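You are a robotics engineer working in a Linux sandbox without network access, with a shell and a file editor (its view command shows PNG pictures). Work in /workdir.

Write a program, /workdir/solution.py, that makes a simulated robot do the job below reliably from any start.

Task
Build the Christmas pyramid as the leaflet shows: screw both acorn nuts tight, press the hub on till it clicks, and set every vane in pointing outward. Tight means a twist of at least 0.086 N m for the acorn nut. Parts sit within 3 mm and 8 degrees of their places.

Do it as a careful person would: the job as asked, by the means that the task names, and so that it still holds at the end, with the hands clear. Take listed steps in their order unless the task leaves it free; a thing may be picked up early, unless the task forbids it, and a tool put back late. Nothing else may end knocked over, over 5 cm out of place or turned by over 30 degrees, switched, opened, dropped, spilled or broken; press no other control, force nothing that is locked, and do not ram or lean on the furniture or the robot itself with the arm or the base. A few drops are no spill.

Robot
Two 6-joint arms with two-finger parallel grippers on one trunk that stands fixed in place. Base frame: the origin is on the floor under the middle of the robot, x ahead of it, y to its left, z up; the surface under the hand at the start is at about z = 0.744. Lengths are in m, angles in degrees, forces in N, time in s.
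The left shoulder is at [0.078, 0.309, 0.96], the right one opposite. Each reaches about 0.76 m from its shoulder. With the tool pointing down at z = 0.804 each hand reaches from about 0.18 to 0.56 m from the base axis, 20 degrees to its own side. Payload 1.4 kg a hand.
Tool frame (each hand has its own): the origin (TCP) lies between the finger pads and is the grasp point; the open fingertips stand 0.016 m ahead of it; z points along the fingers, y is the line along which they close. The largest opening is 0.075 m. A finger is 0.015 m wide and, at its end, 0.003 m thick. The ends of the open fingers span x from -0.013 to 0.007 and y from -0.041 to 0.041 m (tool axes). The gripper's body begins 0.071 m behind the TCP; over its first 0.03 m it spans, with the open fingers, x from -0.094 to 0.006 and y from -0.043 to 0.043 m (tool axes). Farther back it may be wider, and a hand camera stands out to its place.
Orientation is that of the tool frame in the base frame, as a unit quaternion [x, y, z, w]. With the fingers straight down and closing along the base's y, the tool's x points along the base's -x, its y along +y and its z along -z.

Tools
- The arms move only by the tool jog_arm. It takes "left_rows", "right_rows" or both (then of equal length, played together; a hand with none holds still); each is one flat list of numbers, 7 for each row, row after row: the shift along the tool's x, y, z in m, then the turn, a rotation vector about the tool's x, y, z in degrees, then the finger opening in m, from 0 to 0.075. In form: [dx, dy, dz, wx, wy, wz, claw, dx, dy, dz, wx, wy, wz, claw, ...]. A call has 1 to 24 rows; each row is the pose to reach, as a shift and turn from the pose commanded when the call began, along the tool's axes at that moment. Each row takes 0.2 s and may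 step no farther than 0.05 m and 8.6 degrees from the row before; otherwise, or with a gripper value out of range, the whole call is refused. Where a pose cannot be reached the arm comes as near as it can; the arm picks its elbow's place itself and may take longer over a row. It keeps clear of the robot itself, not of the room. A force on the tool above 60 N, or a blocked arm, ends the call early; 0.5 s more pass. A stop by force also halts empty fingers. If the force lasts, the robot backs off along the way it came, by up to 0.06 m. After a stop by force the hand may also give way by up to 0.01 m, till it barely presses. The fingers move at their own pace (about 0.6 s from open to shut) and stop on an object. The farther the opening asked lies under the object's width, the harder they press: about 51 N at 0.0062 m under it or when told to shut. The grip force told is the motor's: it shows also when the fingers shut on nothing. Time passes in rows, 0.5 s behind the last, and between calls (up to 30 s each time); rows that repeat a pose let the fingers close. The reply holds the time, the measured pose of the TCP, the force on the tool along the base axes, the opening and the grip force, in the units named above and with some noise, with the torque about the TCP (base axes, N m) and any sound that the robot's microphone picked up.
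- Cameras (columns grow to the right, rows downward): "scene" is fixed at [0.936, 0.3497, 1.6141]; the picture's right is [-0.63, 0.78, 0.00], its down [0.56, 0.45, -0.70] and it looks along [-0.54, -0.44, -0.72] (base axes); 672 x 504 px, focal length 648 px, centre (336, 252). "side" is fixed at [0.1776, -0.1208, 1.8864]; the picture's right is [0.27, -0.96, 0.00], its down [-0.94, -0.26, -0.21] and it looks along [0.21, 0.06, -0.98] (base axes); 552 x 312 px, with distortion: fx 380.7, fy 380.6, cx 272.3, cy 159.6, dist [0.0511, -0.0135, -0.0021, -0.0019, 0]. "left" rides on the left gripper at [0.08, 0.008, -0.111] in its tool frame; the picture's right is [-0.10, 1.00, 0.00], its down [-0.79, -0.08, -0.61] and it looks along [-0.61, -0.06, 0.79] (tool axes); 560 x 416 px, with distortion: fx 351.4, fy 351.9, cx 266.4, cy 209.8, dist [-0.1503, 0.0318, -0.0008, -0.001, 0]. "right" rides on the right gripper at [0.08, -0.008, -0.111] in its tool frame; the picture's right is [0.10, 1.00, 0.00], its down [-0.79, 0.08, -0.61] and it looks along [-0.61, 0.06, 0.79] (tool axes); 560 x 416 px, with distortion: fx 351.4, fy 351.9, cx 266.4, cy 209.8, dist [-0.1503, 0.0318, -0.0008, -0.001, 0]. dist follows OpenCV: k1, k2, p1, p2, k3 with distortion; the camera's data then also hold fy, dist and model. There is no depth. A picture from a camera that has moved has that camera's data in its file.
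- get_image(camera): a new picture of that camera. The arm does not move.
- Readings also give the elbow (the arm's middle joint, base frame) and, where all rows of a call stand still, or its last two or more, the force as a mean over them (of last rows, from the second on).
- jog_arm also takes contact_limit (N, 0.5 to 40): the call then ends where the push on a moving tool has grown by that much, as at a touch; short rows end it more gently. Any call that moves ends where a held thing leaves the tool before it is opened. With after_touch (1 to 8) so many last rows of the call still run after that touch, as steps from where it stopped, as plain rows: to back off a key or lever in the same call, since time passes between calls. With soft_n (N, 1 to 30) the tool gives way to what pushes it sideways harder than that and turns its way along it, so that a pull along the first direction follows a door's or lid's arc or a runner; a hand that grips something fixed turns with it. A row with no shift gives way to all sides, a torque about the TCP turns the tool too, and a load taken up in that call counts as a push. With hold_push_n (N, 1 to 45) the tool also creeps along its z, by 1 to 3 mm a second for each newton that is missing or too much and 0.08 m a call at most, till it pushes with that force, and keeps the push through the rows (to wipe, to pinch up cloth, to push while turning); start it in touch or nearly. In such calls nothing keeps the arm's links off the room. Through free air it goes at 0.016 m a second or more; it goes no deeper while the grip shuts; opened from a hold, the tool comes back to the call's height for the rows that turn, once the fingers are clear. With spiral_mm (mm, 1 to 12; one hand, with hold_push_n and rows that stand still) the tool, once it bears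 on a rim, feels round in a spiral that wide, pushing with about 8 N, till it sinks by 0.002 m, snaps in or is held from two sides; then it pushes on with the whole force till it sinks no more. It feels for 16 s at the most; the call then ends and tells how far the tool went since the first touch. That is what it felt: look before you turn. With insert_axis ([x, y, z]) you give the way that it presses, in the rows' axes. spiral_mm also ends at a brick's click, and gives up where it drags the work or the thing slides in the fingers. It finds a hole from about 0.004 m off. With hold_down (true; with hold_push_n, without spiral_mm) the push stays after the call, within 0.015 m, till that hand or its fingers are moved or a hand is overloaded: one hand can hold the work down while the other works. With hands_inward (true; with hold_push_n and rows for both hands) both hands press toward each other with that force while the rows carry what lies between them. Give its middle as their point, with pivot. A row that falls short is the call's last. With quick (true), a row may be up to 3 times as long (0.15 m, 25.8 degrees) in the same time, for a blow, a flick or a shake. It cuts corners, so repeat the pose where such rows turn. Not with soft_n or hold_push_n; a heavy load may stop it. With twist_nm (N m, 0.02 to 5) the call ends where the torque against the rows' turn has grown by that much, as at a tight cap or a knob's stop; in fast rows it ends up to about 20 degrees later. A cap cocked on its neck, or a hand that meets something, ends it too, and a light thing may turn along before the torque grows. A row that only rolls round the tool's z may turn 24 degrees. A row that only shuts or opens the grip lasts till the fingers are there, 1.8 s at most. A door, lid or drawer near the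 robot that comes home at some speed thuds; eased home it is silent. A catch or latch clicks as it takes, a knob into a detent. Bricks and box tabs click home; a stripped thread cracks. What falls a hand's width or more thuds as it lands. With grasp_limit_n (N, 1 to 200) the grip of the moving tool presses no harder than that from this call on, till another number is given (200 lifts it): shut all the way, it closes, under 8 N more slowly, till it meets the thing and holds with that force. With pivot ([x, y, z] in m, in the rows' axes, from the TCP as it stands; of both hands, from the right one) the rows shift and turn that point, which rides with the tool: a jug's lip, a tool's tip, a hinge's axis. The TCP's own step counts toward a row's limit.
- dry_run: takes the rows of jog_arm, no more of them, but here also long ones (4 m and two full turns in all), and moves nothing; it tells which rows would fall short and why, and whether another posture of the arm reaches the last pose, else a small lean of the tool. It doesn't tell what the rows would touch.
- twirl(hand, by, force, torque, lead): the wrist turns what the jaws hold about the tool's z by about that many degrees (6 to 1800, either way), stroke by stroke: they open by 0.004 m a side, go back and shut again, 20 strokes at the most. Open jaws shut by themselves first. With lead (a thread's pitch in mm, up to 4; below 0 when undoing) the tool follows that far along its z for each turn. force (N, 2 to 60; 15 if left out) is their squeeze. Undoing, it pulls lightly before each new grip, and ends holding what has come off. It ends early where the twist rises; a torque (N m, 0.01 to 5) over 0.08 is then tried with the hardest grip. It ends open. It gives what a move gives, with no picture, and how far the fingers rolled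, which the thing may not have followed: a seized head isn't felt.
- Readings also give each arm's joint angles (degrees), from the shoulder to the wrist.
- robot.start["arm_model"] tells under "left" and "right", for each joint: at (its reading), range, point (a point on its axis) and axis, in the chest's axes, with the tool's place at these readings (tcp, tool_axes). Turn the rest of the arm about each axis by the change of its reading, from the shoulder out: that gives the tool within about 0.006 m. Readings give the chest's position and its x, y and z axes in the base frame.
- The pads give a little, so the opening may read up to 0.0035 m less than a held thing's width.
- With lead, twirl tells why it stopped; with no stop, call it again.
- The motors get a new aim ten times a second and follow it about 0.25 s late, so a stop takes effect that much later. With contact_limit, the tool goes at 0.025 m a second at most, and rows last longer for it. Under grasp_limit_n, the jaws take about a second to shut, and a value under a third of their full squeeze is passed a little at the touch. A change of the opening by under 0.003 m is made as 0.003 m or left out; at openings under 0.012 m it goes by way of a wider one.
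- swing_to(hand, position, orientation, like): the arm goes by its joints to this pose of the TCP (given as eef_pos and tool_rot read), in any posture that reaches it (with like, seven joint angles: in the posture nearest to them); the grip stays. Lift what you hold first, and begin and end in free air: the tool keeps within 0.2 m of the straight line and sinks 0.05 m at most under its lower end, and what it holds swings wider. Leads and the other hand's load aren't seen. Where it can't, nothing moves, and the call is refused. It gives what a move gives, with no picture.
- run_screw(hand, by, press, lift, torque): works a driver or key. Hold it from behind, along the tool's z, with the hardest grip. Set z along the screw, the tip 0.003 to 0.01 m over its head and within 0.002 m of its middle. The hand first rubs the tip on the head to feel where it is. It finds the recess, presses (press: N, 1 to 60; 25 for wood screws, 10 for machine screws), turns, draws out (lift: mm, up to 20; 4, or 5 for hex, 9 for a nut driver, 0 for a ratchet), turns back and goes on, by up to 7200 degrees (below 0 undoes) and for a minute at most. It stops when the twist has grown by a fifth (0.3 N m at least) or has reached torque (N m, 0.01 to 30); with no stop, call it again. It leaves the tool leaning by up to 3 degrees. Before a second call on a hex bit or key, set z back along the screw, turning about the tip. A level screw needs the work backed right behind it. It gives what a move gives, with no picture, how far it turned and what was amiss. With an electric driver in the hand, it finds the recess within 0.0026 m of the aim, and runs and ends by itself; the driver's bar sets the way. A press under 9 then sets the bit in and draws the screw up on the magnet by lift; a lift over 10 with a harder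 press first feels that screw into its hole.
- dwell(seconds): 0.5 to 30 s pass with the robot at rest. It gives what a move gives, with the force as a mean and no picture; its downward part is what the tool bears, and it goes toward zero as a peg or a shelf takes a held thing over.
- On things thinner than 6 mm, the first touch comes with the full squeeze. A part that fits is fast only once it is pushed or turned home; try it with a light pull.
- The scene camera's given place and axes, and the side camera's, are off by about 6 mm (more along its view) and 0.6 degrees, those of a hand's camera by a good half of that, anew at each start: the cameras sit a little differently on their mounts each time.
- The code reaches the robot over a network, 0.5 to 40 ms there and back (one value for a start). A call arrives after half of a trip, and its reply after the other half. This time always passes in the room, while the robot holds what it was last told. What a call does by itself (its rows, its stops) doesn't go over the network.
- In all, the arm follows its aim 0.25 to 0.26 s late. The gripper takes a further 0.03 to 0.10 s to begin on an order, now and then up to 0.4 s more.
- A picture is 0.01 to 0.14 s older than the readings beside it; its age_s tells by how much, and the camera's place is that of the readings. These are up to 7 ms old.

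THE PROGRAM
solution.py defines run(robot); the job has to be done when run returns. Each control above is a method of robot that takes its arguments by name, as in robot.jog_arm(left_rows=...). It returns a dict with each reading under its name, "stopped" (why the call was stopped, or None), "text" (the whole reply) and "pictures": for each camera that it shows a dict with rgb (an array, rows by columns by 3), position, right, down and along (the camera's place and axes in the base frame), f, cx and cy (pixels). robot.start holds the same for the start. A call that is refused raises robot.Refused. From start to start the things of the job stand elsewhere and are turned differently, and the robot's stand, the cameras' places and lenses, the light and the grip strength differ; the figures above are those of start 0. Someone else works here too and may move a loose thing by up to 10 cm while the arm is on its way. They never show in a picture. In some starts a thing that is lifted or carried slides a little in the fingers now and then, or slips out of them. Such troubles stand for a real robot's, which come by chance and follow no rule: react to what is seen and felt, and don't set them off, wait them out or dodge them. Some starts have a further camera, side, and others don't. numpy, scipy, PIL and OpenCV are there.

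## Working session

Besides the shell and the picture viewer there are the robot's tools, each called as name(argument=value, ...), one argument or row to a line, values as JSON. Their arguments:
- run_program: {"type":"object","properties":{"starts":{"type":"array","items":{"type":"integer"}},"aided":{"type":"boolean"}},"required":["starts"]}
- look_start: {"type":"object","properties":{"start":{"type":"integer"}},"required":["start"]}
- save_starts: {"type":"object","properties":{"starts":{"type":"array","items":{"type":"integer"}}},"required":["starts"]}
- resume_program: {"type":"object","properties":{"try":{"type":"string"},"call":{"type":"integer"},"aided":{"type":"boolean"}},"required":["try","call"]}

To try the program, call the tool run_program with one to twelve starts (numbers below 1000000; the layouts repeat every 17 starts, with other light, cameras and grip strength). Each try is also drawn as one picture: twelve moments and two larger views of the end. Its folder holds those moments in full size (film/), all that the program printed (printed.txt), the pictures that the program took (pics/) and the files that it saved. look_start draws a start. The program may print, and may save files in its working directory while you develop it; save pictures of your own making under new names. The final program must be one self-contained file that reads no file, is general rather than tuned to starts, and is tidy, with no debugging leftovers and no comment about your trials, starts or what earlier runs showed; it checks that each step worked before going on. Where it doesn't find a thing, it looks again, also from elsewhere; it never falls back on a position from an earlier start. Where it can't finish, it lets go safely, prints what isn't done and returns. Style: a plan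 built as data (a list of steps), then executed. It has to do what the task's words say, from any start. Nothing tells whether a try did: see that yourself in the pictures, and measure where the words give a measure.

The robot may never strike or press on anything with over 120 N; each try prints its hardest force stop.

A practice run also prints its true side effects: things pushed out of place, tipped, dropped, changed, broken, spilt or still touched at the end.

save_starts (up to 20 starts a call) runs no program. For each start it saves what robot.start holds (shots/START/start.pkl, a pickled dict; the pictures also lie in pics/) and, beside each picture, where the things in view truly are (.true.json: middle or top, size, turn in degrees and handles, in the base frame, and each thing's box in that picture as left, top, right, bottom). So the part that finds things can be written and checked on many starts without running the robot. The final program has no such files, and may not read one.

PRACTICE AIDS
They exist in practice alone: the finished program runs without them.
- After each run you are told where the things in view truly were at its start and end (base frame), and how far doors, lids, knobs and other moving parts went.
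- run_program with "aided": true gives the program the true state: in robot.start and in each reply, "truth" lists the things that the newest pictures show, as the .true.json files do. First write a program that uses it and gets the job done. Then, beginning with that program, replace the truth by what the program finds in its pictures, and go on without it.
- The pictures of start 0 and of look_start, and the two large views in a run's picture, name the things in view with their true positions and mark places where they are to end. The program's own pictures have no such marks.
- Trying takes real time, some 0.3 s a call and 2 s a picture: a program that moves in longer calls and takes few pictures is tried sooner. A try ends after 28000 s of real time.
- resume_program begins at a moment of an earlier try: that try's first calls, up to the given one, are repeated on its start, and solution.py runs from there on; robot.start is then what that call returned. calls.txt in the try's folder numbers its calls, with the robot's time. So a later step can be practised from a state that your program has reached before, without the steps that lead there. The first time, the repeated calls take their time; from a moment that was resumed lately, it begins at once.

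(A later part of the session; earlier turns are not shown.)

```bash
cd /workdir; cat src/50_parts.py src/55_kinds.py src/60_hand.py
```

```text
# ---------------------------------------------------------------------------
# The kit, in millimetres. Each part's origin is the middle of its lowest face
# as it stands in the pyramid. The kit's own origin is under the base's pin,
# with x toward the leaflet.
# ---------------------------------------------------------------------------

TABLE_HEIGHT = 0.744
BOARD_X, BOARD_Y, BOARD_THICKNESS = (-179.6, 138.4), (-399.1, 399.1), 12
BASE_RADIUS, BASE_TOP, WASHER_TOP, PIN_TOP = 108.9, 18, 21, 41
CUPS = [(x * 65.4, y * 51.1) for x in (1, -1) for y in (-1, 1)]
CUP_DEPTH = 6
PILLAR_SPAN, TENON, SHOULDER, STUD_TOP = 74, 12, 124, 142
DISC_TOP, RECESS_SPAN, RECESS_DEPTH, SPINDLE_TOP = 9.2, 31, 6, 157
BEAM_TOP = 10
HUB_TOP, HUB_BORE, SOCKET_SPAN, PEG = 15.5, 8.5, 18, 12
RACK_PEGS = [(x, y, 10.1) for x in (-145, 5) for y in (-180, -260, -340)]
STAND_HOLES = [(89, 300, 2), (89, 360, 2)]
BATTENS = (-159, 0, 8)


def base_shape():
    pin = Turned([(8.8, BASE_TOP), (8.8, WASHER_TOP, 1), (2.3, WASHER_TOP), (2.3, PIN_TOP)])
    rims = [Rim((0, 0, 16.5), BASE_RADIUS)] + [Rim((x, y, 16.5), 19.5) for x, y in CUPS]
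    rims += [Rim((0, side * PILLAR_SPAN, 16.5), 5.5, 0) for side in (-1, 1)]
    return Shape([pin], rims, [Turned([(112, 0), (112, 12), (BASE_RADIUS, 16.5)])])


def tray_shape():
    bars = [box((x + a, x + b), (-354.5, -165.5), (0, 21.4)) for x in (-145, 5) for a, b in ((-14.1, 14.5), (38.8, 46.6))]
    battens = [box((-176, -142), (y - 4, y + 4), (0, 7.5)) for y in (-40, 40)]
    return Shape([box(BOARD_X, BOARD_Y, (-BOARD_THICKNESS, 0)), box((73.8, 105.2), (284.3, 375.7), (0, 13.6))] + bars,
                 hidden=battens)


def carousel_shape():
    disc = Turned([(46.1, 0), (46.1, DISC_TOP, 1)])
    column = Turned([(8, DISC_TOP), (6.45, 12.5), (6.45, 54), (7.3, 56.5), (4.5, 60), (2.4, 60), (2.4, SPINDLE_TOP)])
    return Shape([disc, column], [Rim((side * RECESS_SPAN, 0, DISC_TOP), 9.3) for side in (-1, 1)])


def spruce_shape():
    tiers = [(13.3, 9, 1), (7, 20.3), (11.35, 20.3, 1), (5.8, 31.5), (9, 31.5, 1), (0.3, 48.8)]
    return Shape([Turned([(8.95, 0), (8.95, 9)]), Turned(tiers)])


def angel_shape():
    head = [(6.9 * np.cos(a * DEG), 41.3 + 6.9 * np.sin(a * DEG)) for a in (-60, -25, 10, 40, 70, 90)]
    return Shape([Turned([(8.95, 0), (8.95, 9.2)]), Turned([(12.6, 9.2, 1), (5.8, 34.4)]),
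                  Turned(head)])


def light_shape():
    return Shape([Turned([(18.9, 0), (18.9, 15.9, 1)])])


def pillar_shape():
    turned = [(10.5, TENON), (10.5, 16), (7.8, 20), (9.8, 24, 1), (9.8, 27.5, 1), (7.8, 32), (8.9, 52), (8.1, 104.3),
              (9.9, 108.3, 1), (9.9, 112, 1), (7.8, 116), (10.5, 120), (10.5, SHOULDER, 1)]
    return Shape([box((-5, 5), (-5, 5), (0, TENON)), Turned(turned),
                  Turned([(2.7, SHOULDER), (2.7, STUD_TOP - 1), (1.7, STUD_TOP)])])


def beam_shape():
    ends = [(12.25 * np.sin(a), side * (PILLAR_SPAN + 12.25 * np.cos(a)), z)
            for a in np.linspace(-np.pi / 2, np.pi / 2, 7) for side in (-1, 1) for z in (0, BEAM_TOP)]
    holes = [Rim((0, y, BEAM_TOP), radius) for y, radius in ((-PILLAR_SPAN, 3.7), (0, 3.2), (PILLAR_SPAN, 3.7))]
    return Shape([Convex(ends)], holes)


def nut_shape():
    return Shape([Turned([(11.25, 0), (11.7, 10.3), (9.85, 14.2), (5.4, 18), (2.5, 19.6), (0, 20)])])


def hub_shape():
    sockets = [Rim((SOCKET_SPAN * np.cos(a), SOCKET_SPAN * np.sin(a), 15.1), 3.3, a) for a in np.arange(6) * np.pi / 3]
    return Shape([Turned([(27, 0), (27, 15.1, 1)])], sockets)


def vane_shape():
    outline = [(34.5, 7.15), (84.05, 20.95), (94.05, 14), (97, 0.5)]
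    blade = np.array([(x, side * y, z) for x, y in outline for side in (-1, 1) for z in (-0.7, 0.7)])
    return Shape([box((-3, 3), (-3, 3), (0, PEG)), box((-3.7, 47.8), (-3.45, 3.45), (PEG, 24.4)),
                  Convex(blade @ rot(27.3 * DEG * X).T + [0, 0, 20.5], crease=100)])


# A grip: where the pads lie on the part (mm), how wide the part is there and how wide the jaws open for it,
# the turns about the part's axis that it allows, the way back to be clear of the part, and how it is liked.
Grip = namedtuple("Grip", "point width opening yaws back cost")
# A patch of colour that a part is spotted by: its paint, middle and radius (mm).
Patch = namedtuple("Patch", "paint point radius")
# A kind of part: its shape, how many turns about its axis look alike (0: all), its weight and the squeeze
# that holds it (N), how deep it goes into or over its seat (mm), its patch, the tilts about x and y in which
# it may come to lie besides standing, and its grips.
Kind = namedtuple("Kind", "shape folds weight squeeze depth patch rests grips")

ANY_YAW, HALF_TURNS = tuple(range(0, 360, 15)), (0, 180)
KINDS = {
    "carousel": Kind(carousel_shape(), 2, 0.5, 30, PIN_TOP - WASHER_TOP, Patch("pale", (0, 0, 9), 44), [(0, 106)],
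                     [Grip((0, 0, 44), 13, 36, ANY_YAW, 50, 0), Grip((0, 0, 135), 4.8, 30, ANY_YAW, 45, 1)]),
    "hub": Kind(hub_shape(), 6, 0.2, 30, HUB_BORE, Patch("pale", (0, 0, 12), 26), [(0, 20), (0, 90), (0, 180)],
                [Grip((0, 0, 10), 54, 72, ANY_YAW, 30, 0)]),
    "tea light": Kind(light_shape(), 0, 0.14, 12, CUP_DEPTH, Patch("pale", (0, 0, 13), 18), [(0, 28), (0, 90)],
                      [Grip((0, 0, z), 37.8, 56, ANY_YAW, 30, (z - 13.5) / 4) for z in (13.5, 15.5)]),
    "spruce": Kind(spruce_shape(), 0, 0.06, 25, RECESS_DEPTH, Patch("green", (0, 0, 21), 12), [(0, 101)],
                   [Grip((0, 0, 21), 23.5, 42, ANY_YAW, 48, 0)]),
    "nut": Kind(nut_shape(), 0, 0.05, 20, 3, Patch("red", (0, 0, 10), 11), [(0, 90), (0, 125)],
                [Grip((0, 0, 11), 23.4, 40, ANY_YAW, 32, 0)]),
    "angel": Kind(angel_shape(), 0, 0.06, 25, RECESS_DEPTH, Patch("pale", (0, 0, 21), 12), [(0, 99)],
                  [Grip((0, 0, 17), 24.5, 42, ANY_YAW, 52, 0)]),
    "pillar": Kind(pillar_shape(), 4, 0.25, 30, TENON, Patch("pale", (0, 0, 62), 50), [(0, 90)],
                   [Grip((0, 0, 112), 20.5, 42, ANY_YAW, 50, 0)]),
    "beam": Kind(beam_shape(), 2, 0.25, 30, WASHER_TOP + SPINDLE_TOP - (BASE_TOP - TENON + SHOULDER),
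                 Patch("pale", (0, 0, 8), 60), [(0, 90)],
                 [Grip((0, y, 8), 24.5, 44, (90, 270), 60, abs(y) / 20) for y in (0, -18, 18)]),
    "vane": Kind(vane_shape(), 1, 0.04, 25, PEG, Patch("pale", (70, 0, 20), 22), [(-45, 0), (125, 0), (160, 0)],
                 [Grip((x, 0, 21), 6.9, 22, HALF_TURNS, 35, 0) for x in (11, 17)]),
}


class Part(Node):
    """A piece of the kit. Once it is built in, it rides on the piece that holds it."""

    def __init__(self, name, where, cov=None):
        self.kind, self.built = KINDS[name], False
        super().__init__(where, cov, shape=self.kind.shape, name=name)
        low, high = self.shape.corners.min(axis=0), self.shape.corners.max(axis=0)
        axes = [np.linspace(a, b, 2 * int((b - a) / (14 * MM)) + 3) for a, b in zip(low, high)]
        dots = np.stack(np.meshgrid(*axes), axis=-1).reshape(-1, 3)
        self.dots = dots[self.shape.distance(dots, 4 * MM) < 2.5 * MM]


# ---------------------------------------------------------------------------
# A hand: its shape, where it truly is, and how to move it through friction.
# ---------------------------------------------------------------------------

OPEN = 0.075
PAD = np.array([-1, 0, 9]) * MM
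# Sections through a finger: z, x of its front and back edges, y of its inner and outer faces.
FINGER = np.array([(14, 6.6, -4.6, -0.7, 2.4), (-12.2, 7.2, -29.2, 0.25, 6.6), (-50, 7.5, -66, 2.45, 22)])


def finger_shape(side):
    sections = FINGER * [1, 1, 1, side, side]
    solids = [Convex([(x, y, s[0]) for s in sections[k:k + 2] for x in s[1:3] for y in s[3:]]) for k in (0, 1)]
    carriage = box((-94, 7.5), (side * 2, side * 23), (-68, -50))
    lines = [Line(sections[:, [1, 4, 0]]), Line(np.vstack([sections[0, [1, 3, 0]], sections[:2, [2, 3, 0]]]))]
    return Shape([], lines, solids + [carriage])


def finger_balls():
    """Balls (x, y, z, radius) that fill the finger on the side of positive y."""
    balls = []
    for z in (14, 10.5, 6, 1, -5, -11, -18, -26, -36, -48, -58):
        front, back, inner, outer = (np.interp(-z, -FINGER[:, 0], FINGER[:, k]) for k in range(1, 5))
        inner, back = max(inner, 0), back - 2 if z > -40 else -94
        radius = (outer - inner) / 2 + 0.6
        count = int(np.ceil((front - back - 2 * radius) / (1.2 * radius + 1.5))) + 1
        balls += [(x, inner + radius, z, radius) for x in np.linspace(back + radius, front - radius, count)]
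    return np.array(balls) * MM


FINGER_SHAPES = {side: finger_shape(side) for side in (-1, 1)}
FINGER_BALLS = finger_balls()
PALM_SHAPE = Shape([box((-94, 6), (-46, 46), (-86, -53)), Turned([(31, -200), (31, -86)], (-44, 0))])
BOOM_SHAPE = Shape([box((-20, 75), (-13, 13), (-132, -112)), box((72, 103), (-21, 21), (-136, -104))])
PALM_BALLS = np.array([(x, y, -69, 20) for x in (-80, -56, -32, -8) for y in (-32, -11, 11, 32)]
                      + [(-44, 0, z, 35) for z in (-105, -135)] + [(x, 0, -122, 16) for x in (-5, 12, 29, 46, 63)]
                      + [(87, 0, -120, 28)]) * MM
# Radii of the foot, the upper arm, the forearm and the wrist.
LINK_RADII = (50, 45, 40, 48)


class Hand:
    """One arm with its gripper and camera.

    The readings miss the truth by degrees, so a Kalman filter learns from every picture: the joints'
    offsets and sag, the place of the foot, the camera's seat, and a local rest that fades with travel.
    """

    OFFSET, SAG, FOOT, MOUNT, REST = (slice(k, k + 6) for k in range(0, 30, 6))
    PLAY = np.array([0.19, 0.04, 0.01, 0.03, 0.06, 0.04]) * DEG
    LOADED_PLAY = np.array([0, 0, 0, 0.1, 0.08, 0.1]) * DEG
    LEVERS = np.array([0.45, 0.4, 0.35, 0.22, 0.2, 0.13])
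    STIFFNESS = np.array([80, 80, 80, 10, 10, 10])
    REST_COV = spread(0.9, 0.2)
    UNSURE_PLAY = np.array([0.06, 0.03, 0.02, 0.05, 0.06, 0.12]) * DEG

    def __init__(self, robot, side):
        start = robot.start
        self.robot, self.side, self.arm = robot, side, Arm(start, side)
        self.state = np.zeros(30)
        self.state[self.SAG] = np.array([0, 1.3, 0.3, 5.5, 6.5, 0]) * DEG
        self.cov = block_diag(np.diag(np.array([0, 0.6, 0.5, 3, 1.5, 2.5]) * DEG) ** 2,
                              np.diag(np.array([0, 1, 1, 2.5, 4, 0]) * DEG) ** 2,
                              spread(15, (0.7, 0.8, 1.2)), spread(3.2, 0.35), self.REST_COV)
        self.joints, self.slack, self.heard = self.arm.read(start), np.zeros(6), ""
        self.drag = np.c_[np.zeros(6), [0.22, 0.25, 0.3, 0.28, 0.32, 0.28]] * DEG
        self.drag_cov = np.tile(np.diag([0.12, 0.15]) ** 2 * DEG ** 2, (6, 1, 1))
        self.command, self.adrift, self.seen_at = self.arm.forward(self.joints), True, self.joints
        self.mount = inverse(self.command) @ camera_pose(start["pictures"][side])
        self.opening, self.held, self.finger_looks = OPEN, None, 0
        self.camera = Node(np.eye(4))
        self.tool = Node(np.eye(4), parent=self.camera)
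        lengths = norm(np.diff(self.arm.skeleton(self.joints), axis=0)) / MM
        self.links = [Shape([Turned([(0.6 * r, -r), (r, -0.4 * r), (r, length + 0.4 * r), (0.6 * r, length + r)])])
                      for r, length in zip(LINK_RADII, lengths)]
        self.note(start)

    # What the hand knows of itself.

    def note(self, reply):
        joints = self.arm.read(reply)
        self.pass_through(joints)
        self.reply, self.width = reply, reply[self.side + "_gripper_width"]
        self.force, self.torque = (np.array(reply[self.side + key]) for key in ("_ft_force", "_wrist_torque"))
        self.update_nodes()

    def update_nodes(self):
        self.camera.local, self.tool.local = self.pose @ self.eye, inverse(self.eye)

    def pass_through(self, joints):
        self.slack = np.clip(self.slack - (joints - self.joints), -self.PLAY, self.PLAY)
        self.joints = joints

    def overhang(self, joints):
        """The lever of the hand's weight about each joint."""
        frames = self.arm.frames(joints)
        weight = apply(frames[5] @ self.arm.tool, [-0.04, 0, -0.11])
        levers = [weight - apply(frame, point) for frame, point in zip(frames, self.arm.points)]
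        axes = [frame[..., :3, :3] @ axis for frame, axis in zip(frames, self.arm.axes)]
        return np.stack([r[..., 0] * a[..., 1] - r[..., 1] * a[..., 0] for r, a in zip(levers, axes)], axis=-1)

    def true_joints(self, joints):
        overhang = self.overhang(joints)
        sag = self.state[self.SAG] * overhang + self.LOADED_PLAY * np.tanh(overhang / 0.003)
        return joints + self.slack + self.state[self.OFFSET] + sag

    @property
    def stand(self):
        return nudged(shift(self.arm.foot), self.state[self.FOOT]) @ shift(-self.arm.foot)

    def tool_at(self, joints):
        return nudged(self.stand @ self.arm.forward(self.true_joints(joints)), self.state[self.REST])

    @property
    def pose(self):
        return self.tool_at(self.joints)

    @property
    def eye(self):
        """The camera's pose in the tool frame."""
        return nudged(self.mount, self.state[self.MOUNT])

    def solve(self, tools, rounds=3):
        """Joint readings that truly put the tool at these poses, and the room left to the limits."""
        joints, room = self.arm.solve(inverse(self.stand) @ tools)
        for _ in range(rounds):
            joints, room = self.arm.solve(self.arm.forward(joints) @ inverse(self.tool_at(joints)) @ tools)
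        return joints, room

    def nodes(self, joints=None, width=None):
        """The hand as solids: two fingers, palm, camera boom, then the links."""
        joints, width = self.joints if joints is None else joints, self.width if width is None else width
        tool = self.tool_at(joints)
        nodes = [Node(tool @ shift(side * width / 2 * Y), shape=FINGER_SHAPES[side]) for side in (-1, 1)]
        nodes += [Node(tool, shape=PALM_SHAPE), Node(tool, shape=BOOM_SHAPE)]
        points = apply(self.stand, self.arm.skeleton(self.true_joints(joints)))
        nodes += [Node(pose(tilt_onto(Z, b - a), a), shape=link) for a, b, link in zip(points, points[1:], self.links)]
        for node in nodes:
            node.margin = 1.5 * MM
        return nodes

    def balls(self, joints, width):
        """Balls that fill palm, fingers and arm in a stack of postures: centres, radii and gaps to its own links."""
        finger = FINGER_BALLS + [0, width / 2, 0, 0]
        local = np.vstack([PALM_BALLS, finger, finger * [1, -1, 1, 1]])
        points = apply(self.stand, self.arm.skeleton(self.true_joints(joints)))
        centres, radii = [apply(self.tool_at(joints), local[:, :3])], [local[:, 3]]
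        for link, count in ((1, 8), (2, 8), (3, 3)):
            share = np.linspace(0, 1, count)[:, None]
            centres.append(points[:, link, None] * (1 - share) + points[:, link + 1, None] * share)
            radii.append(np.full(count, LINK_RADII[link] * MM))
        links = np.concatenate([points[:, :1] - 0.04 * Z, points[:, :1], centres[1], centres[2][:, :-2]], axis=1)
        own = norm(centres[0][:, :len(PALM_BALLS), None] - links[:, None]).min(axis=2) - PALM_BALLS[:, 3] - 0.045
        return np.concatenate(centres, axis=1), np.concatenate(radii), own

    def camera_slope(self):
        """How the camera's pose changes with the filter's state."""
        tool = self.pose
        eye = (tool @ self.eye)[:3, 3]
        carried = lever(eye - tool[:3, 3])
        by_joint = carried @ self.arm.jacobian(self.true_joints(self.joints))
        return np.hstack([by_joint, by_joint * self.overhang(self.joints), lever(eye - self.arm.foot),
                          block_diag(tool[:3, :3], tool[:3, :3]), carried])

    def forget(self):
        """Lets what was learnt of the last posture fade with the way gone since."""
        way = self.joints - self.seen_at
        keep = np.ones(30)
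        keep[self.REST] = np.exp(-norm(way) / 0.6 - 0.01)
        self.state, self.cov, self.seen_at = self.state * keep, self.cov * np.outer(keep, keep), self.joints
        play = self.arm.jacobian(self.joints) * self.UNSURE_PLAY * min(norm(way) / DEG, 1)
        self.cov[self.REST, self.REST] += (1 - keep[-1] ** 2) * self.REST_COV + play @ play.T
        self.update_nodes()

    def learn(self, slope, twist, cov):
        """Takes over what a fit made of slope @ state: its change and its new covariance."""
        before = slope @ self.cov @ slope.T
        gain = np.linalg.solve(before, slope @ self.cov).T
        self.state = self.state + gain @ twist
        self.cov = self.cov - gain @ (before - cov) @ gain.T
        self.cov = (self.cov + self.cov.T) / 2
        self.update_nodes()

    # Moving.

    def friction(self, joints):
        """How far each joint trails its command."""
        return self.drag[:, 1] + np.abs(self.overhang(joints)) * [0, 0.8, 0.2, 0.5, 0, 0] * DEG

    def learn_drag(self, lead, miss):
        """A Kalman filter for each joint's standing error and friction, from where a free move ended."""
        slopes = np.c_[np.ones(6), lead]
        self.drag_cov += np.diag([0.025, 0.012]) ** 2 * DEG ** 2
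        along = np.einsum("jab,jb->ja", self.drag_cov, slopes) * (np.abs(lead) > 0.9)[:, None]
        gains = along / (np.sum(along * slopes, axis=1) + (0.22 * DEG) ** 2)[:, None]
        self.drag += gains * np.clip(miss, -0.8 * DEG, 0.8 * DEG)[:, None]
        self.drag_cov -= gains[:, :, None] * along[:, None]

    def send(self, commands, **options):
        """Plays joint commands as rows. Tells whether they ran to their end."""
        tools = [self.command]
        for tool in self.arm.forward(np.array(commands)):
            step = difference(tool, tools[-1])
            count = int(max(norm(step[:3]) / 0.048, norm(step[3:]) / (8.4 * DEG))) + 1
            tools += list(nudged(tools[-1], np.linspace(0, step, count + 1)[1:]))
        self.heard = ""
        for first in range(1, len(tools), 24):
            steps = inverse(self.command) @ tools[first:first + 24]
            shifts, turns = np.round(steps[:, :3, 3], 4), np.round(rotvec(steps[:, :3, :3]) / DEG, 2)
            rows = np.c_[shifts, turns, np.full(len(steps), self.opening)]
            reply = self.robot.jog_arm(**{self.side + "_rows": rows.ravel().tolist()}, **options)
            self.command = self.command @ pose(rot(turns[-1] * DEG), shifts[-1])
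            self.heard += reply["text"]
            done = not reply["stopped"] and "out of reach" not in reply["text"]
            if not done:
                self.command, self.adrift = self.arm.forward(self.arm.read(reply)), True
                break
        self.note(reply)
        return done

    def anchor(self):
        """Rows count from the last command, which a stop leaves unknown. A swing on the spot sets it anew."""
        if self.adrift:
            tool = self.arm.forward(self.joints)
            position, turn = np.round(tool[:3, 3], 4), np.round(Rotation.from_matrix(tool[:3, :3]).as_quat(), 4)
            try:
                self.note(self.robot.swing_to(hand=self.side, position=position.tolist(), orientation=turn.tolist()))
            except self.robot.Refused:
                return
            self.command, self.adrift = pose(Rotation.from_quat(turn).as_matrix(), position), False

    def strain(self, joints, force, torque=(0, 0, 0)):
        """How far the joints' commands must lead for the pads to exert a force and a torque."""
        torque = torque + np.cross(self.tool_at(joints)[:3, :3] @ PAD, force)
        return self.arm.jacobian(self.true_joints(joints)).T @ np.r_[force, torque] / self.STIFFNESS

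    def resting(self, joints):
        """The command that just holds a posture."""
        return joints + self.drag[:, 0] + (0 if self.held is None else self.strain(joints, self.held.kind.weight * Z))

    def follow(self, path, free=False, **options):
        """Runs through postures, a row each, with every joint led by as much as it trails."""
        lead, commands = np.zeros(6), []
        for joints in path:
            lead = np.clip(lead + (joints - self.joints) / (0.1 * DEG), -1, 1)
            commands.append(self.resting(joints) + lead * self.friction(joints))
            self.pass_through(joints)
        done = self.send(commands, **options)
        self.lead = lead
        if done and free:
            miss = path[-1] - self.joints
            self.adrift |= np.abs(miss).max() > 2 * DEG
            if not self.adrift:
                self.learn_drag(lead, miss)
        return done

    def press(self, force, torque=(0, 0, 0), rows=3):
        """Leans on what the hand touches."""
        strain = self.strain(self.joints, force, torque)
        return self.send([self.resting(self.joints) + strain * min((k + 1) / rows, 1) for k in range(rows + 2)])

    def line(self, start, goal, step):
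        """Postures along the straight way between two tool poses, and the room they leave to the limits."""
        way = difference(goal, start)
        count = int(max(norm(way[:3]), norm(way[3:]) * 0.12) / step) + 1
        return self.solve(nudged(start, np.linspace(0, way, count + 1)[1:]))

    def glide(self, *goals, step=4 * MM, **options):
        """Moves along straight lines, as far as the arm reaches."""
        paths, rooms = zip(*(self.line(a, b, step) for a, b in zip((self.pose,) + goals, goals)))
        path = np.vstack(paths)[np.minimum.accumulate(np.concatenate(rooms)) > DEG]
        return len(path) > 0 and self.follow(path, **options)

    def jaws(self, opening, squeeze=None):
        self.opening = float(np.clip(opening, 0, OPEN))
        return self.send([self.resting(self.joints)] * (3 if squeeze is None else 7), **({"grasp_limit_n": squeeze} if squeeze else {}))
```

```bash
cd /workdir; cat src/65_bench.py src/70_plan.py
```

```text
# ---------------------------------------------------------------------------
# The bench: what stands where, kept up to date from the hands' cameras.
# ---------------------------------------------------------------------------

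class Trouble(Exception):
    """A step did not work out."""


class Bench:
    def __init__(self, robot):
        self.robot, self.parts = robot, []
        self.hands = [Hand(robot, side) for side in HANDS]
        self.kit = Node(np.eye(4))
        self.tray = Node(np.eye(4), parent=self.kit, shape=tray_shape(), name="tray")
        self.base = Node(np.eye(4), parent=self.kit, shape=base_shape(), name="base")
        leaflet = Convex([(x, y, z) for y in (-230, 230) for x, z in ((215, -12), (330, 290), (400, -12))])
        self.leaflet = Node(np.eye(4), parent=self.kit, shape=Shape([leaflet]), name="leaflet")
        table = box((-235, 600), (-900, 700), (-100, -BOARD_THICKNESS))
        self.table = Node(np.eye(4), parent=self.kit, shape=Shape([table]), name="table")
        trunk = Shape([box((-130, 168), (-442, 442), (790, 862)), Turned([(45, 860), (35, 1700)], (-40, 0))])
        self.trunk = Node(np.eye(4), shape=trunk, name="trunk")

    @property
    def things(self):
        return [self.tray, self.base, self.leaflet, self.trunk] + self.parts

    def other(self, hand):
        return self.hands[hand is self.hands[0]]

    def named(self, name, built):
        return [part for part in self.parts if part.name == name and part.built == built]

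    def floor(self, points):
        """The height of the table, the board or the base under points."""
        x, y, _ = np.moveaxis(apply(inverse(self.kit.pose), points), -1, 0) / MM
        on_board = (x > BOARD_X[0]) & (x < BOARD_X[1]) & (y > BOARD_Y[0]) & (y < BOARD_Y[1])
        on_base = norm((points - self.base.position)[..., :2]) < BASE_RADIUS * MM
        return self.kit.position[2] + np.where(on_base, BASE_TOP, np.where(on_board, 0, -BOARD_THICKNESS)) * MM

    def height_over_floor(self, shape, where):
        corners = apply(where, shape.corners)
        return np.min(corners[:, 2] - self.floor(corners))

    def robot_nodes(self, looking=None):
        """What of the robot may stand in a camera's way."""
        return [node for hand in self.hands for node in hand.nodes() if hand is not looking or node.shape is not BOOM_SHAPE]

    def look(self, hand):
        """Takes a picture with a hand, and finds in it where the hand and the base are."""
        view = View(self.robot.get_image(camera=hand.side)["pictures"][hand.side], None)
        hand.forget()
        if hand.finger_looks < 3 and hand.held is None:
            self.find_fingers(hand, view)
        view.camera, view.blockers = hand.camera, self.robot_nodes(hand)
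        slope, before = hand.camera_slope(), hand.camera.pose
        hand.camera.cov = slope @ hand.cov @ slope.T
        unsure = np.sqrt(np.trace(hand.camera.cov[3:, 3:])) * view.focal[0] > 8
        fits = []
        for slide in (0.4, 10):
            self.base.cov = spread((slide, slide, 0.03), (0, 0, slide / 2))
            fit = Fit([view], [self.tray, self.base], [hand.camera, self.base], self.things)
            if unsure or slide > 1:
                fit.search(400, 16)
            fit.search(30, 4).refine()
            support, count = fit.support(self.base)
            fits.append((fit.quality - 0.08 * len(fits), fit, fit.state))
            fit.undo()
            if support > 0.55 or count < 60:
                break
        _, fit, state = max(fits, key=lambda entry: entry[0])
        view.quality = fit.quality
        if fit.quality > 0.4 and fit.count > 25:
            fit.place(state)
            hand.learn(slope, difference(hand.camera.pose, before), fit.covariance(hand.camera))
        view.camera, view.blockers = Node(hand.camera.pose), self.robot_nodes(hand)
        return view

    @staticmethod
    def find_fingers(hand, view):
        """The fingers in the picture tell how the camera sits on the hand."""
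        view.camera = Node(hand.eye, hand.cov[hand.MOUNT, hand.MOUNT])
        fingers = [Node(shift(side * hand.width / 2 * Y), shape=FINGER_SHAPES[side]) for side in (-1, 1)]
        fit = Fit([view], fingers, [view.camera], fingers).search(60, 8).refine()
        if fit.quality > 0.55:
            hand.learn(np.eye(30)[hand.MOUNT], difference(view.camera.pose, hand.eye), fit.covariance(view.camera))
            hand.finger_looks += 1

    def measure(self, part, views, cov, tries=40):
        """Fits a part that may have moved by cov (in its parent's axes)."""
        part.cov = cov
        return Fit(views, [part], [part], self.things).search(tries, 6).refine()


# ---------------------------------------------------------------------------
# Planning: clear postures, and clear ways between them.
# ---------------------------------------------------------------------------

DOWN = np.diag([-1.0, 1, -1])
LEANS = np.arange(-140, 141, 7)
# A hold on a part: the grip, the tool's pose in the part's frame, and what it costs.
Hold = namedtuple("Hold", "hand grip tool lean cost")


def grip_tools(grip):
    """Tool poses in the part's frame, by yaw and lean."""
    turns = spin(np.radians(grip.yaws))[:, None] @ pose(rot(np.outer(-LEANS * DEG, Y)) @ DOWN)
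    return shift(np.array(grip.point) * MM) @ turns @ shift(-PAD)


class Planner:
    MARGIN = 14 * MM

    def __init__(self, bench):
        self.bench = bench

    def gaps_to(self, nodes, centres, radii):
        """How far balls are from these nodes, up to the margin."""
        points, radii = centres.reshape(-1, 3), np.broadcast_to(radii, centres.shape[:-1]).ravel()
        gaps = np.full(len(points), self.MARGIN)
        low, high = points - (radii + self.MARGIN)[:, None], points + (radii + self.MARGIN)[:, None]
        least, most = low.min(axis=0), high.max(axis=0)
        for node in nodes:
            corners = apply(node.pose, node.shape.corners)
            start, end = corners.min(axis=0), corners.max(axis=0)
            if np.any(start > most) or np.any(end < least):
                continue
            near = np.flatnonzero(low[:, 2] < end[2])
            near = near[np.all((low[near] < end) & (high[near] > start), axis=1)]
            for chosen in (near[radii[near] < 8 * MM], near[radii[near] >= 8 * MM]):
                if len(chosen):
                    local = apply(inverse(node.pose), points[chosen])
                    distance = node.shape.distance(local, self.MARGIN + radii[chosen].max())
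                    gaps[chosen] = np.minimum(gaps[chosen], distance - radii[chosen])
        return gaps.reshape(centres.shape[:-1])

    def gaps(self, hand, joints, width, skip=(), load=None):
        """Centres of the hand's balls in a stack of postures, and their gaps."""
        centres, radii, own = hand.balls(joints, width)
        if load is not None:
            centres = np.concatenate([centres, apply(hand.tool_at(joints) @ load.local, load.dots)], axis=1)
            radii = np.r_[radii, np.full(len(load.dots), 1.5 * MM)]
        things = [node for node in self.bench.things + [self.bench.table] if node is not hand.held and node not in skip]
        gaps, big = self.gaps_to(things, centres, radii), radii > 8 * MM
        gaps[:, ::5] = np.minimum(gaps[:, ::5], self.gaps_to(other := self.bench.other(hand).nodes(), centres[:, ::5], 0.03))
        gaps[:, big] = np.minimum(gaps[:, big], self.gaps_to(other, centres[:, big], radii[big] + 0.03))
        gaps[:, :own.shape[1]] = np.minimum(gaps[:, :own.shape[1]], own)
        return centres, gaps

    def costs(self, hand, tools, width, skip=(), least=0.0):
        """How awkward tool poses are: near the arm's limits or near things. Infinite where they are not to be had."""
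        joints, room = hand.solve(tools)
        costs = np.full(len(tools), np.inf)
        reached = np.flatnonzero((room > 2.5 * DEG) & (joints[:, 2] < 160 * DEG))
        for chosen in np.array_split(reached, len(reached) // 150 + 1) if len(reached) else ():
            gaps = self.gaps(hand, joints[chosen], width, skip)[1]
            tight, bulky = gaps.min(axis=1), gaps[:, :len(PALM_BALLS)].min(axis=1)
            cost = (2 * np.exp(-room[chosen] / (6 * DEG)) + np.exp((joints[chosen, 2] / DEG - 150) / 10)
                    + 1.5 * np.exp(-(tight - least) / (2 * MM)) + 2 * np.exp(-bulky / (5 * MM)))
            costs[chosen] = np.where(tight >= least, cost, np.inf)
        return costs

    def grip_costs(self, hand, part, grip, where, rise):
        """Costs by yaw and lean of gripping the part at a pose, coming in to it and lifting it by rise."""
        local = grip_tools(grip)
        tools = (where @ local).reshape(-1, 4, 4)
        costs = np.where(tools[:, 2, 2] < 0.1, 0.8 * angle_between(tools[:, :3, 2], -Z) ** 2, np.inf)
        for stage, width in ((tools, grip.opening), (shift(rise * Z) @ tools, grip.width),
                             (tools @ shift(-grip.back * MM * Z), grip.opening),
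                             (tools @ shift(-grip.back * MM / 2 * Z), grip.opening), (tools, grip.width)):
            alive = np.flatnonzero(costs < np.inf)
            if len(alive):
                costs[alive] += self.costs(hand, stage[alive], width * MM, [part]) / 2
        palm = apply(local.reshape(-1, 4, 4), PALM_BALLS[:, :3])
        gaps = part.shape.distance(palm.reshape(-1, 3), 0.05).reshape(palm.shape[:2]) - PALM_BALLS[:, 3]
        return np.where(gaps.min(axis=1) > 2 * MM, costs, np.inf).reshape(local.shape[:2])

    def stations(self, hand, joints):
        """Postures above the given one, some drawn in toward the arm's foot or pushed away from it."""
        tool = hand.tool_at(joints)
        inward = unit((hand.arm.foot - tool[:3, 3]) * [1, 1, 0])
        offsets = [up * Z + back * inward for up in (0.0, 0.025, 0.06, 0.11, 0.17, 0.25) for back in (-0.05, 0, 0.05, 0.13)]
        found, room = hand.solve(shift(np.array(offsets)) @ tool)
        return found[room > 3 * DEG]

    def route(self, hand, goal):
        """Corners of a short way in joint space that keeps the margin, save near its two ends."""
        ends = np.array([hand.joints, goal])
        end_centres, end_gaps = self.gaps(hand, ends, hand.width, load=hand.held)

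        def spare(postures):
            centres, gaps = self.gaps(hand, postures, hand.width, load=hand.held)
            needs = [g.min() / 2 + g / 2 - 2 * MM + 0.12 * norm(centres - c) for c, g in zip(end_centres, end_gaps)]
            return np.min(gaps - np.minimum(np.minimum(*needs), self.MARGIN - MM), axis=1)

        def snag(a, b):
            postures = np.linspace(a, b, int(norm((b - a) * hand.LEVERS) / 0.009) + 4)
            for sample in (postures[2::5], postures):
                spares = spare(sample)
                if spares.min() < 0:
                    return sample[np.argmin(spares)]
            return None

        nodes = np.vstack([self.stations(hand, joints) for joints in (ends[0], ends[1], ends.mean(axis=0))])
        nodes = np.vstack([ends, nodes[spare(nodes) >= 0]]) if len(nodes) else ends
        edges = (nodes - nodes[:, None]) * hand.LEVERS
        lengths, checked = norm(edges) + 0.03, set()
        for _ in range(300):
            distances, before = dijkstra(lengths, indices=0, return_predecessors=True)
            if distances[1] == np.inf:
                break
            way = [1]
            while way[0] != 0:
                way.insert(0, before[way[0]])
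            for a, b in set(zip(way, way[1:])) - checked:
                found = snag(nodes[a], nodes[b])
                if found is not None:
                    offsets = (found - nodes[:, None]) * hand.LEVERS
                    share = np.clip(np.sum(offsets * edges, axis=2) / (norm(edges) ** 2 + 1e-9), 0, 1)
                    lengths += 0.1 * np.exp(-(norm(offsets - share[..., None] * edges) / 0.04) ** 2)
                    lengths[a, b] = lengths[b, a] = np.inf
                    break
                checked.add((a, b))
            else:
                return nodes[way]
        raise Trouble(f"no clear way for the {hand.side} hand")

    def go(self, hand, tool):
        """Takes the hand through free air to a pose."""
        goal, room = hand.solve(tool)
        if room < DEG:
            raise Trouble(f"out of reach for the {hand.side} hand")
        hand.anchor()
        corners, path = self.route(hand, goal), []
        for a, b in zip(corners, corners[1:]):
            count = int(max(norm((b - a) * hand.LEVERS) / 0.024, norm(b - a) / (5 * DEG))) + 2
            path += [a + (b - a) * np.sin(np.pi / 2 * (k + 1) / count) ** 2 for k in range(count)]
        if not hand.follow(path + [goal], free=True):
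            raise Trouble(f"the {hand.side} hand was stopped on its way: {hand.reply['stopped']}")

    def viewpoint(self, hand, target, distance, steep=60, swing=0):
        """A tool pose whose camera sees target, from about this steepness and this far round from the arm's side."""
        bearing = heading(target - hand.arm.foot)
        options = np.array(list(itertools.product((1, 1.25, 1.6), range(25, 91, 10), range(-100, 101, 20))), float)
        pitch, yaw = options[:, 1] * DEG, bearing + options[:, 2] * DEG
        along = np.c_[np.cos(pitch) * np.cos(yaw), np.cos(pitch) * np.sin(yaw), -np.sin(pitch)]
        right = np.c_[-np.sin(yaw), np.cos(yaw), 0 * yaw]
        eyes = pose(np.stack([right, np.cross(along, right), along], axis=-1), target - along * distance * options[:, :1])
        tools = eyes @ pose(rot(-8 * DEG * X)) @ inverse(hand.eye)
        costs = self.costs(hand, tools, hand.width, least=self.MARGIN - MM)
        costs += 4 * (options[:, 0] - 1) + ((options[:, 1] - steep) / 20) ** 2 + ((options[:, 2] - swing) / 30) ** 2
        if costs.min() == np.inf:
            raise Trouble(f"the {hand.side} hand finds no place to look from")
        return tools[np.argmin(costs)]

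    def park(self, hand):
        self.go(hand, pose(DOWN, hand.arm.foot * [1, 1.35, 1] + [0.21, 0, 0.08]))
```

```bash
cd /workdir; cat src/80_find.py src/85_handle.py
```

```text
# ---------------------------------------------------------------------------
# Finding the kit and its loose parts.
# ---------------------------------------------------------------------------

def grid(xs, ys, step, z=0.0):
    return np.stack(np.meshgrid(np.arange(*xs, step), np.arange(*ys, step), z, indexing="ij"), axis=-1)[:, :, 0]


def peaks(values, window, count):
    """Indices of the highest local maxima of a map."""
    values = values.astype(np.float32)
    found = np.argwhere((values >= cv2.dilate(values, np.ones((window, window), np.uint8))) & (values > 0))
    return tuple(found[np.argsort(-values[tuple(found.T)])[:count]].T)


class Finder:
    def __init__(self, bench, planner):
        self.bench, self.planner = bench, planner

    def kit_guesses(self, view, things):
        """Looks for the base's round rim, then turns the rest of the kit about it."""
        places = grid((0.2, 0.8), (-0.4, 0.4), 8 * MM, TABLE_HEIGHT + BOARD_THICKNESS * MM)
        rim, tangents = Rim((0, 0, BASE_TOP), BASE_RADIUS).edges(Z, 16 * MM)
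        places = places[peaks(view.matches(places[:, :, None] + rim, tangents, 2.5).mean(axis=-1), 7, 8)]
        guesses = []
        for place in places:
            self.bench.kit.local = shift(place)
            outlines = [Outline(view, thing, things, 8) for thing in things]
            points = np.vstack([apply(o.thing.local, o.points) for o in outlines])
            tangents = np.vstack([o.tangents for o in outlines])
            turns = spin(np.radians(np.arange(-30, 31, 1.5)))
            poses = shift(place + grid((-0.008, 0.01), (-0.008, 0.01), 0.008).reshape(-1, 1, 3)) @ turns
            scores = view.matches(apply(poses, points), apply(turns, tangents), 2.0).sum(axis=-1) / (len(points) + 30)
            guesses.append((scores.max() - np.median(scores), poses.reshape(-1, 4, 4)[np.argmax(scores)]))
        return [guess for _, guess in sorted(guesses, key=lambda entry: -entry[0])[:2]]

    def find_kit(self, pictures):
        """Fits the kit to the fixed cameras' pictures. Tells whether it is there."""
        bench = self.bench
        cameras = {name: Node(camera_pose(pictures[name]), spread(7, 0.5)) for name in pictures if name not in HANDS}
        views = [View(pictures[name], camera, bench.robot_nodes() + [bench.trunk]) for name, camera in cameras.items()]
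        things, found = [bench.tray, bench.base] + bench.parts, []
        bench.kit.cov = spread((15, 15, 9), (0, 0, 1.5))
        for guess in [guess for view in views for guess in self.kit_guesses(view, things)]:
            bench.kit.local = guess
            fit = Fit(views, things, [bench.kit, *cameras.values()], things).search(200, 8).search(20, 3).refine()
            found.append((fit.quality, fit, fit.state))
            fit.undo()
            if fit.quality > 0.6:
                break
        quality, fit, state = max(found, key=lambda entry: entry[0])
        fit.place(state)
        bench.cameras = cameras
        return quality, views, fit

    def seeds(self, patch, views):
        """Places where the views agree on a patch of this paint and size, and on no known thing."""
        bench, step = self.bench, 4 * MM
        places = apply(bench.kit.pose, grid((-0.26, 0.24), (-0.56, 0.6), step))
        places[..., 2] = bench.floor(places) + 12 * MM
        total, count = np.zeros(places.shape[:2]), np.zeros(places.shape[:2])
        for view in views:
            coarse = grid((4, view.size[0] + 4), (4, view.size[1] + 4), 8)[..., :2]
            rays, height = view.rays(coarse), view.camera.position[2] - bench.kit.position[2] - MM
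            ends = view.camera.position + rays * height / np.maximum(-rays[:, 2:], 0.25)
            clear = view.visible(ends, view.blockers + [thing for thing in bench.things if thing is not bench.base])
            clear = (clear & (rays[:, 2] < -0.35)).reshape(coarse.shape[:2])
            pixels, seen = view.pixels(places)
            pixels = pixels.astype(int)
            seen[seen] = cv2.erode(clear.astype(np.uint8), None)[tuple(pixels[seen].T // 8)] > 0
            if seen.any():
                total[seen] += view.painted(patch.paint, pixels[seen])
                count += seen
        means = []
        for scale in (0.5, 1.3):
            sums = [cv2.GaussianBlur(a, (0, 0), scale * patch.radius * MM / step) for a in (total, count)]
            means.append(sums[0] / (sums[1] + 0.15))
        self.debug = total / (count + 0.01), count
        return places[peaks(means[0] - means[1] - 0.03, 7, 10)]

    def lies(self, part, seed, views):
        """The likeliest ways for a part to rest with its patch near the seed."""
        kind, found = part.kind, []
        turns = list(spin(np.radians(np.arange(0, 360 / kind.folds, 12) if kind.folds else [0])))
        standing, yaws = len(turns), spin(np.radians(np.arange(0, 360, 30 if part.shape.radius < 0.05 else 12)))
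        turns += [yaw @ pose(rot(np.r_[rest, 0] * DEG)) for rest in kind.rests for yaw in yaws]
        reach = max(8, 0.3 * kind.patch.radius) * MM
        shifts = grid((-reach, reach + MM), (-reach, reach + MM), 2.6 * MM).reshape(-1, 1, 3)
        for turn in turns:
            where = shift(seed) @ turn @ shift(-np.array(kind.patch.point) * MM)
            where = shift(-self.bench.height_over_floor(part.shape, where) * Z) @ where
            scores = 0
            for view in views:
                points, tangents = part.shape.edges(apply(inverse(where), view.camera.position), part.shape.radius / 9)
                scores += view.matches(apply(where, points) + shifts, apply(turn, tangents), 2.0).mean(axis=1)
            found.append((scores.max(), shift(shifts[np.argmax(scores), 0]) @ where))
        groups = (found[:standing], 1), (found[standing:], 2)
        return [where for group, count in groups for _, where in sorted(group, key=lambda entry: -entry[0])[:count]]

    def examine(self, name, seed, views):
        """The part of this kind that best explains the edges round a seed, and how well it does."""
        bench, part = self.bench, Part(name, shift(seed))
        probes = seed + grid((-0.012, 0.013), (-0.012, 0.013), 0.012).reshape(-1, 3)
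        worth = [view.visible(probes, view.blockers + bench.things).mean() / norm(view.camera.position - seed) for view in views]
        views = [views[k] for k in np.argsort(worth)[::-1][:3] if worth[k] > 0]
        best = (0.0, part.local, part.cov)
        for where in self.lies(part, seed, views) if views else ():
            part.local = where
            fit = bench.measure(part, views, spread(4, 3 if where[2, 2] > 0.99 else 9), tries=16)
            merit = fit.quality * fit.count / (fit.count + 10) + 0.03 * (part.axis[2] > 0.99)
            if merit > best[0] and abs(bench.height_over_floor(part.shape, part.pose)) < 14 * MM:
                best = (merit, part.local, 3 * fit.covariance(part))
        merit, part.local, part.cov = best
        inside = self.planner.gaps_to(bench.parts, apply(part.pose, part.dots), 0.0) < -MM
        return merit * (inside.mean() < 0.15), part

    def spot(self, name, count, views):
        """Adds up to count parts of a kind that these views show."""
        parts, doubtful = self.bench.parts, []
        goal = len(parts) + count
        for seed in self.seeds(KINDS[name].patch, views):
            if len(parts) < goal:
                merit, part = self.examine(name, seed, views)
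                part.merit = merit
                if merit > 0.62:
                    parts.append(part)
                elif merit > 0.45:
                    doubtful.append((merit, part))
        for _, part in sorted(doubtful, key=lambda entry: -entry[0]):
            if len(parts) < goal and all(norm(part.middle - other.middle) > 20 * MM for other in parts):
                parts.append(part)


# ---------------------------------------------------------------------------
# Taking parts up and setting them in.
# ---------------------------------------------------------------------------

class Handler:
    HOVER = 12 * MM

    def __init__(self, bench, planner):
        self.bench, self.planner = bench, planner

    def holds(self, hand, part, start, seat, turns):
        """The holds with which a hand can take the part from one pose to a seat, best first."""
        rise, holds = part.kind.depth * MM + self.HOVER, []
        for grip in part.kind.grips:
            costs = self.planner.grip_costs(hand, part, grip, start, 28 * MM) + grip.cost
            if costs.min() == np.inf:
                continue
            if grip.yaws == ANY_YAW:
                table = self.planner.grip_costs(hand, part, grip, seat, rise)
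                tables = [np.roll(table, k, axis=0) for k in range(0, len(table), len(table) // turns if turns else 1)]
            else:
                tables = [self.planner.grip_costs(hand, part, grip, seat @ spin(2 * np.pi * k / turns), rise)
                          for k in range(turns)]
            costs, tools = costs + np.min(tables, axis=0), grip_tools(grip)
            holds += [Hold(hand, grip, tools[i, j], LEANS[j], costs[i, j]) for i, j in np.argwhere(costs < np.inf)]
        return sorted(holds, key=lambda hold: hold.cost)

    def pick(self, part, hold):
        hand, grip, bench = hold.hand, hold.grip, self.bench
        back = shift(-grip.back * MM * Z)
        hand.jaws(grip.opening * MM)
        self.planner.go(hand, part.pose @ hold.tool @ back)
        view = bench.look(hand)
        fit = bench.measure(part, [view], spread((3, 3, 0.3), (0.3, 0.3, 3 * bool(part.kind.folds))))
        tool = part.pose @ hold.tool
        hand.glide(tool @ back, tool @ shift(-6 * MM * Z), free=True)
        hand.glide(tool, step=2 * MM)
        hand.jaws(0, part.kind.squeeze)
        if abs(hand.width / MM - grip.width + 1) > 3.5:
            raise Trouble(f"the {part.name} is not between the fingers")
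        part.fix_to(hand.tool)
        hand.held = part
        across = hold.tool[:3, 1]
        centre = apply(part.local, np.array(grip.point) * MM)
        part.local = pose(tilt_onto(part.local[:3, :3] @ across, Y), centre * [1, 0, 1]) @ shift(-centre) @ part.local
        hand.glide(shift(28 * MM * Z) @ hand.pose)

    def tool_for(self, hand, seat, turns):
        """The tool pose that brings the held part to the seat with the least turn."""
        yaw = heading((inverse(seat) @ hand.held.pose)[:3, 0])
        return seat @ spin(yaw - wrapped(yaw, 2 * np.pi / turns) if turns else yaw) @ inverse(hand.held.local)

    def carry(self, hand, grip, seat, turns):
        part, count = hand.held, turns or 72
        tools = seat @ spin(2 * np.pi * np.arange(count) / count) @ inverse(part.local)
        above = shift((part.kind.depth * MM + self.HOVER) * Z) @ tools
        costs = sum(self.planner.costs(hand, stage, grip.opening * MM, least=-2 * MM)
                    for stage in (tools, above, tools @ shift(-grip.back * MM * Z)))
        if costs.min() == np.inf:
            raise Trouble(f"the {part.name} cannot be set in as it is held")
        self.planner.go(hand, above[np.argmin(costs)])

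    def poise(self, hand, tool, point):
        """Comes down to a pose, again and again, till this point of the tool is well in line."""
        for attempt in range(7):
            hand.glide(shift(4 * MM * Z) @ tool, tool, step=2 * MM, free=True)
            miss = apply(hand.pose, point) - apply(tool, point)
            if norm(miss[:2]) < (0.5 + 0.1 * attempt) * MM:
                break

    def release(self, hand, grip, host):
        part, hand.held = hand.held, None
        part.fix_to(host)
        hand.jaws(grip.opening * MM)
        hand.glide(hand.pose @ shift(-grip.back * MM * Z), step=6 * MM)
```

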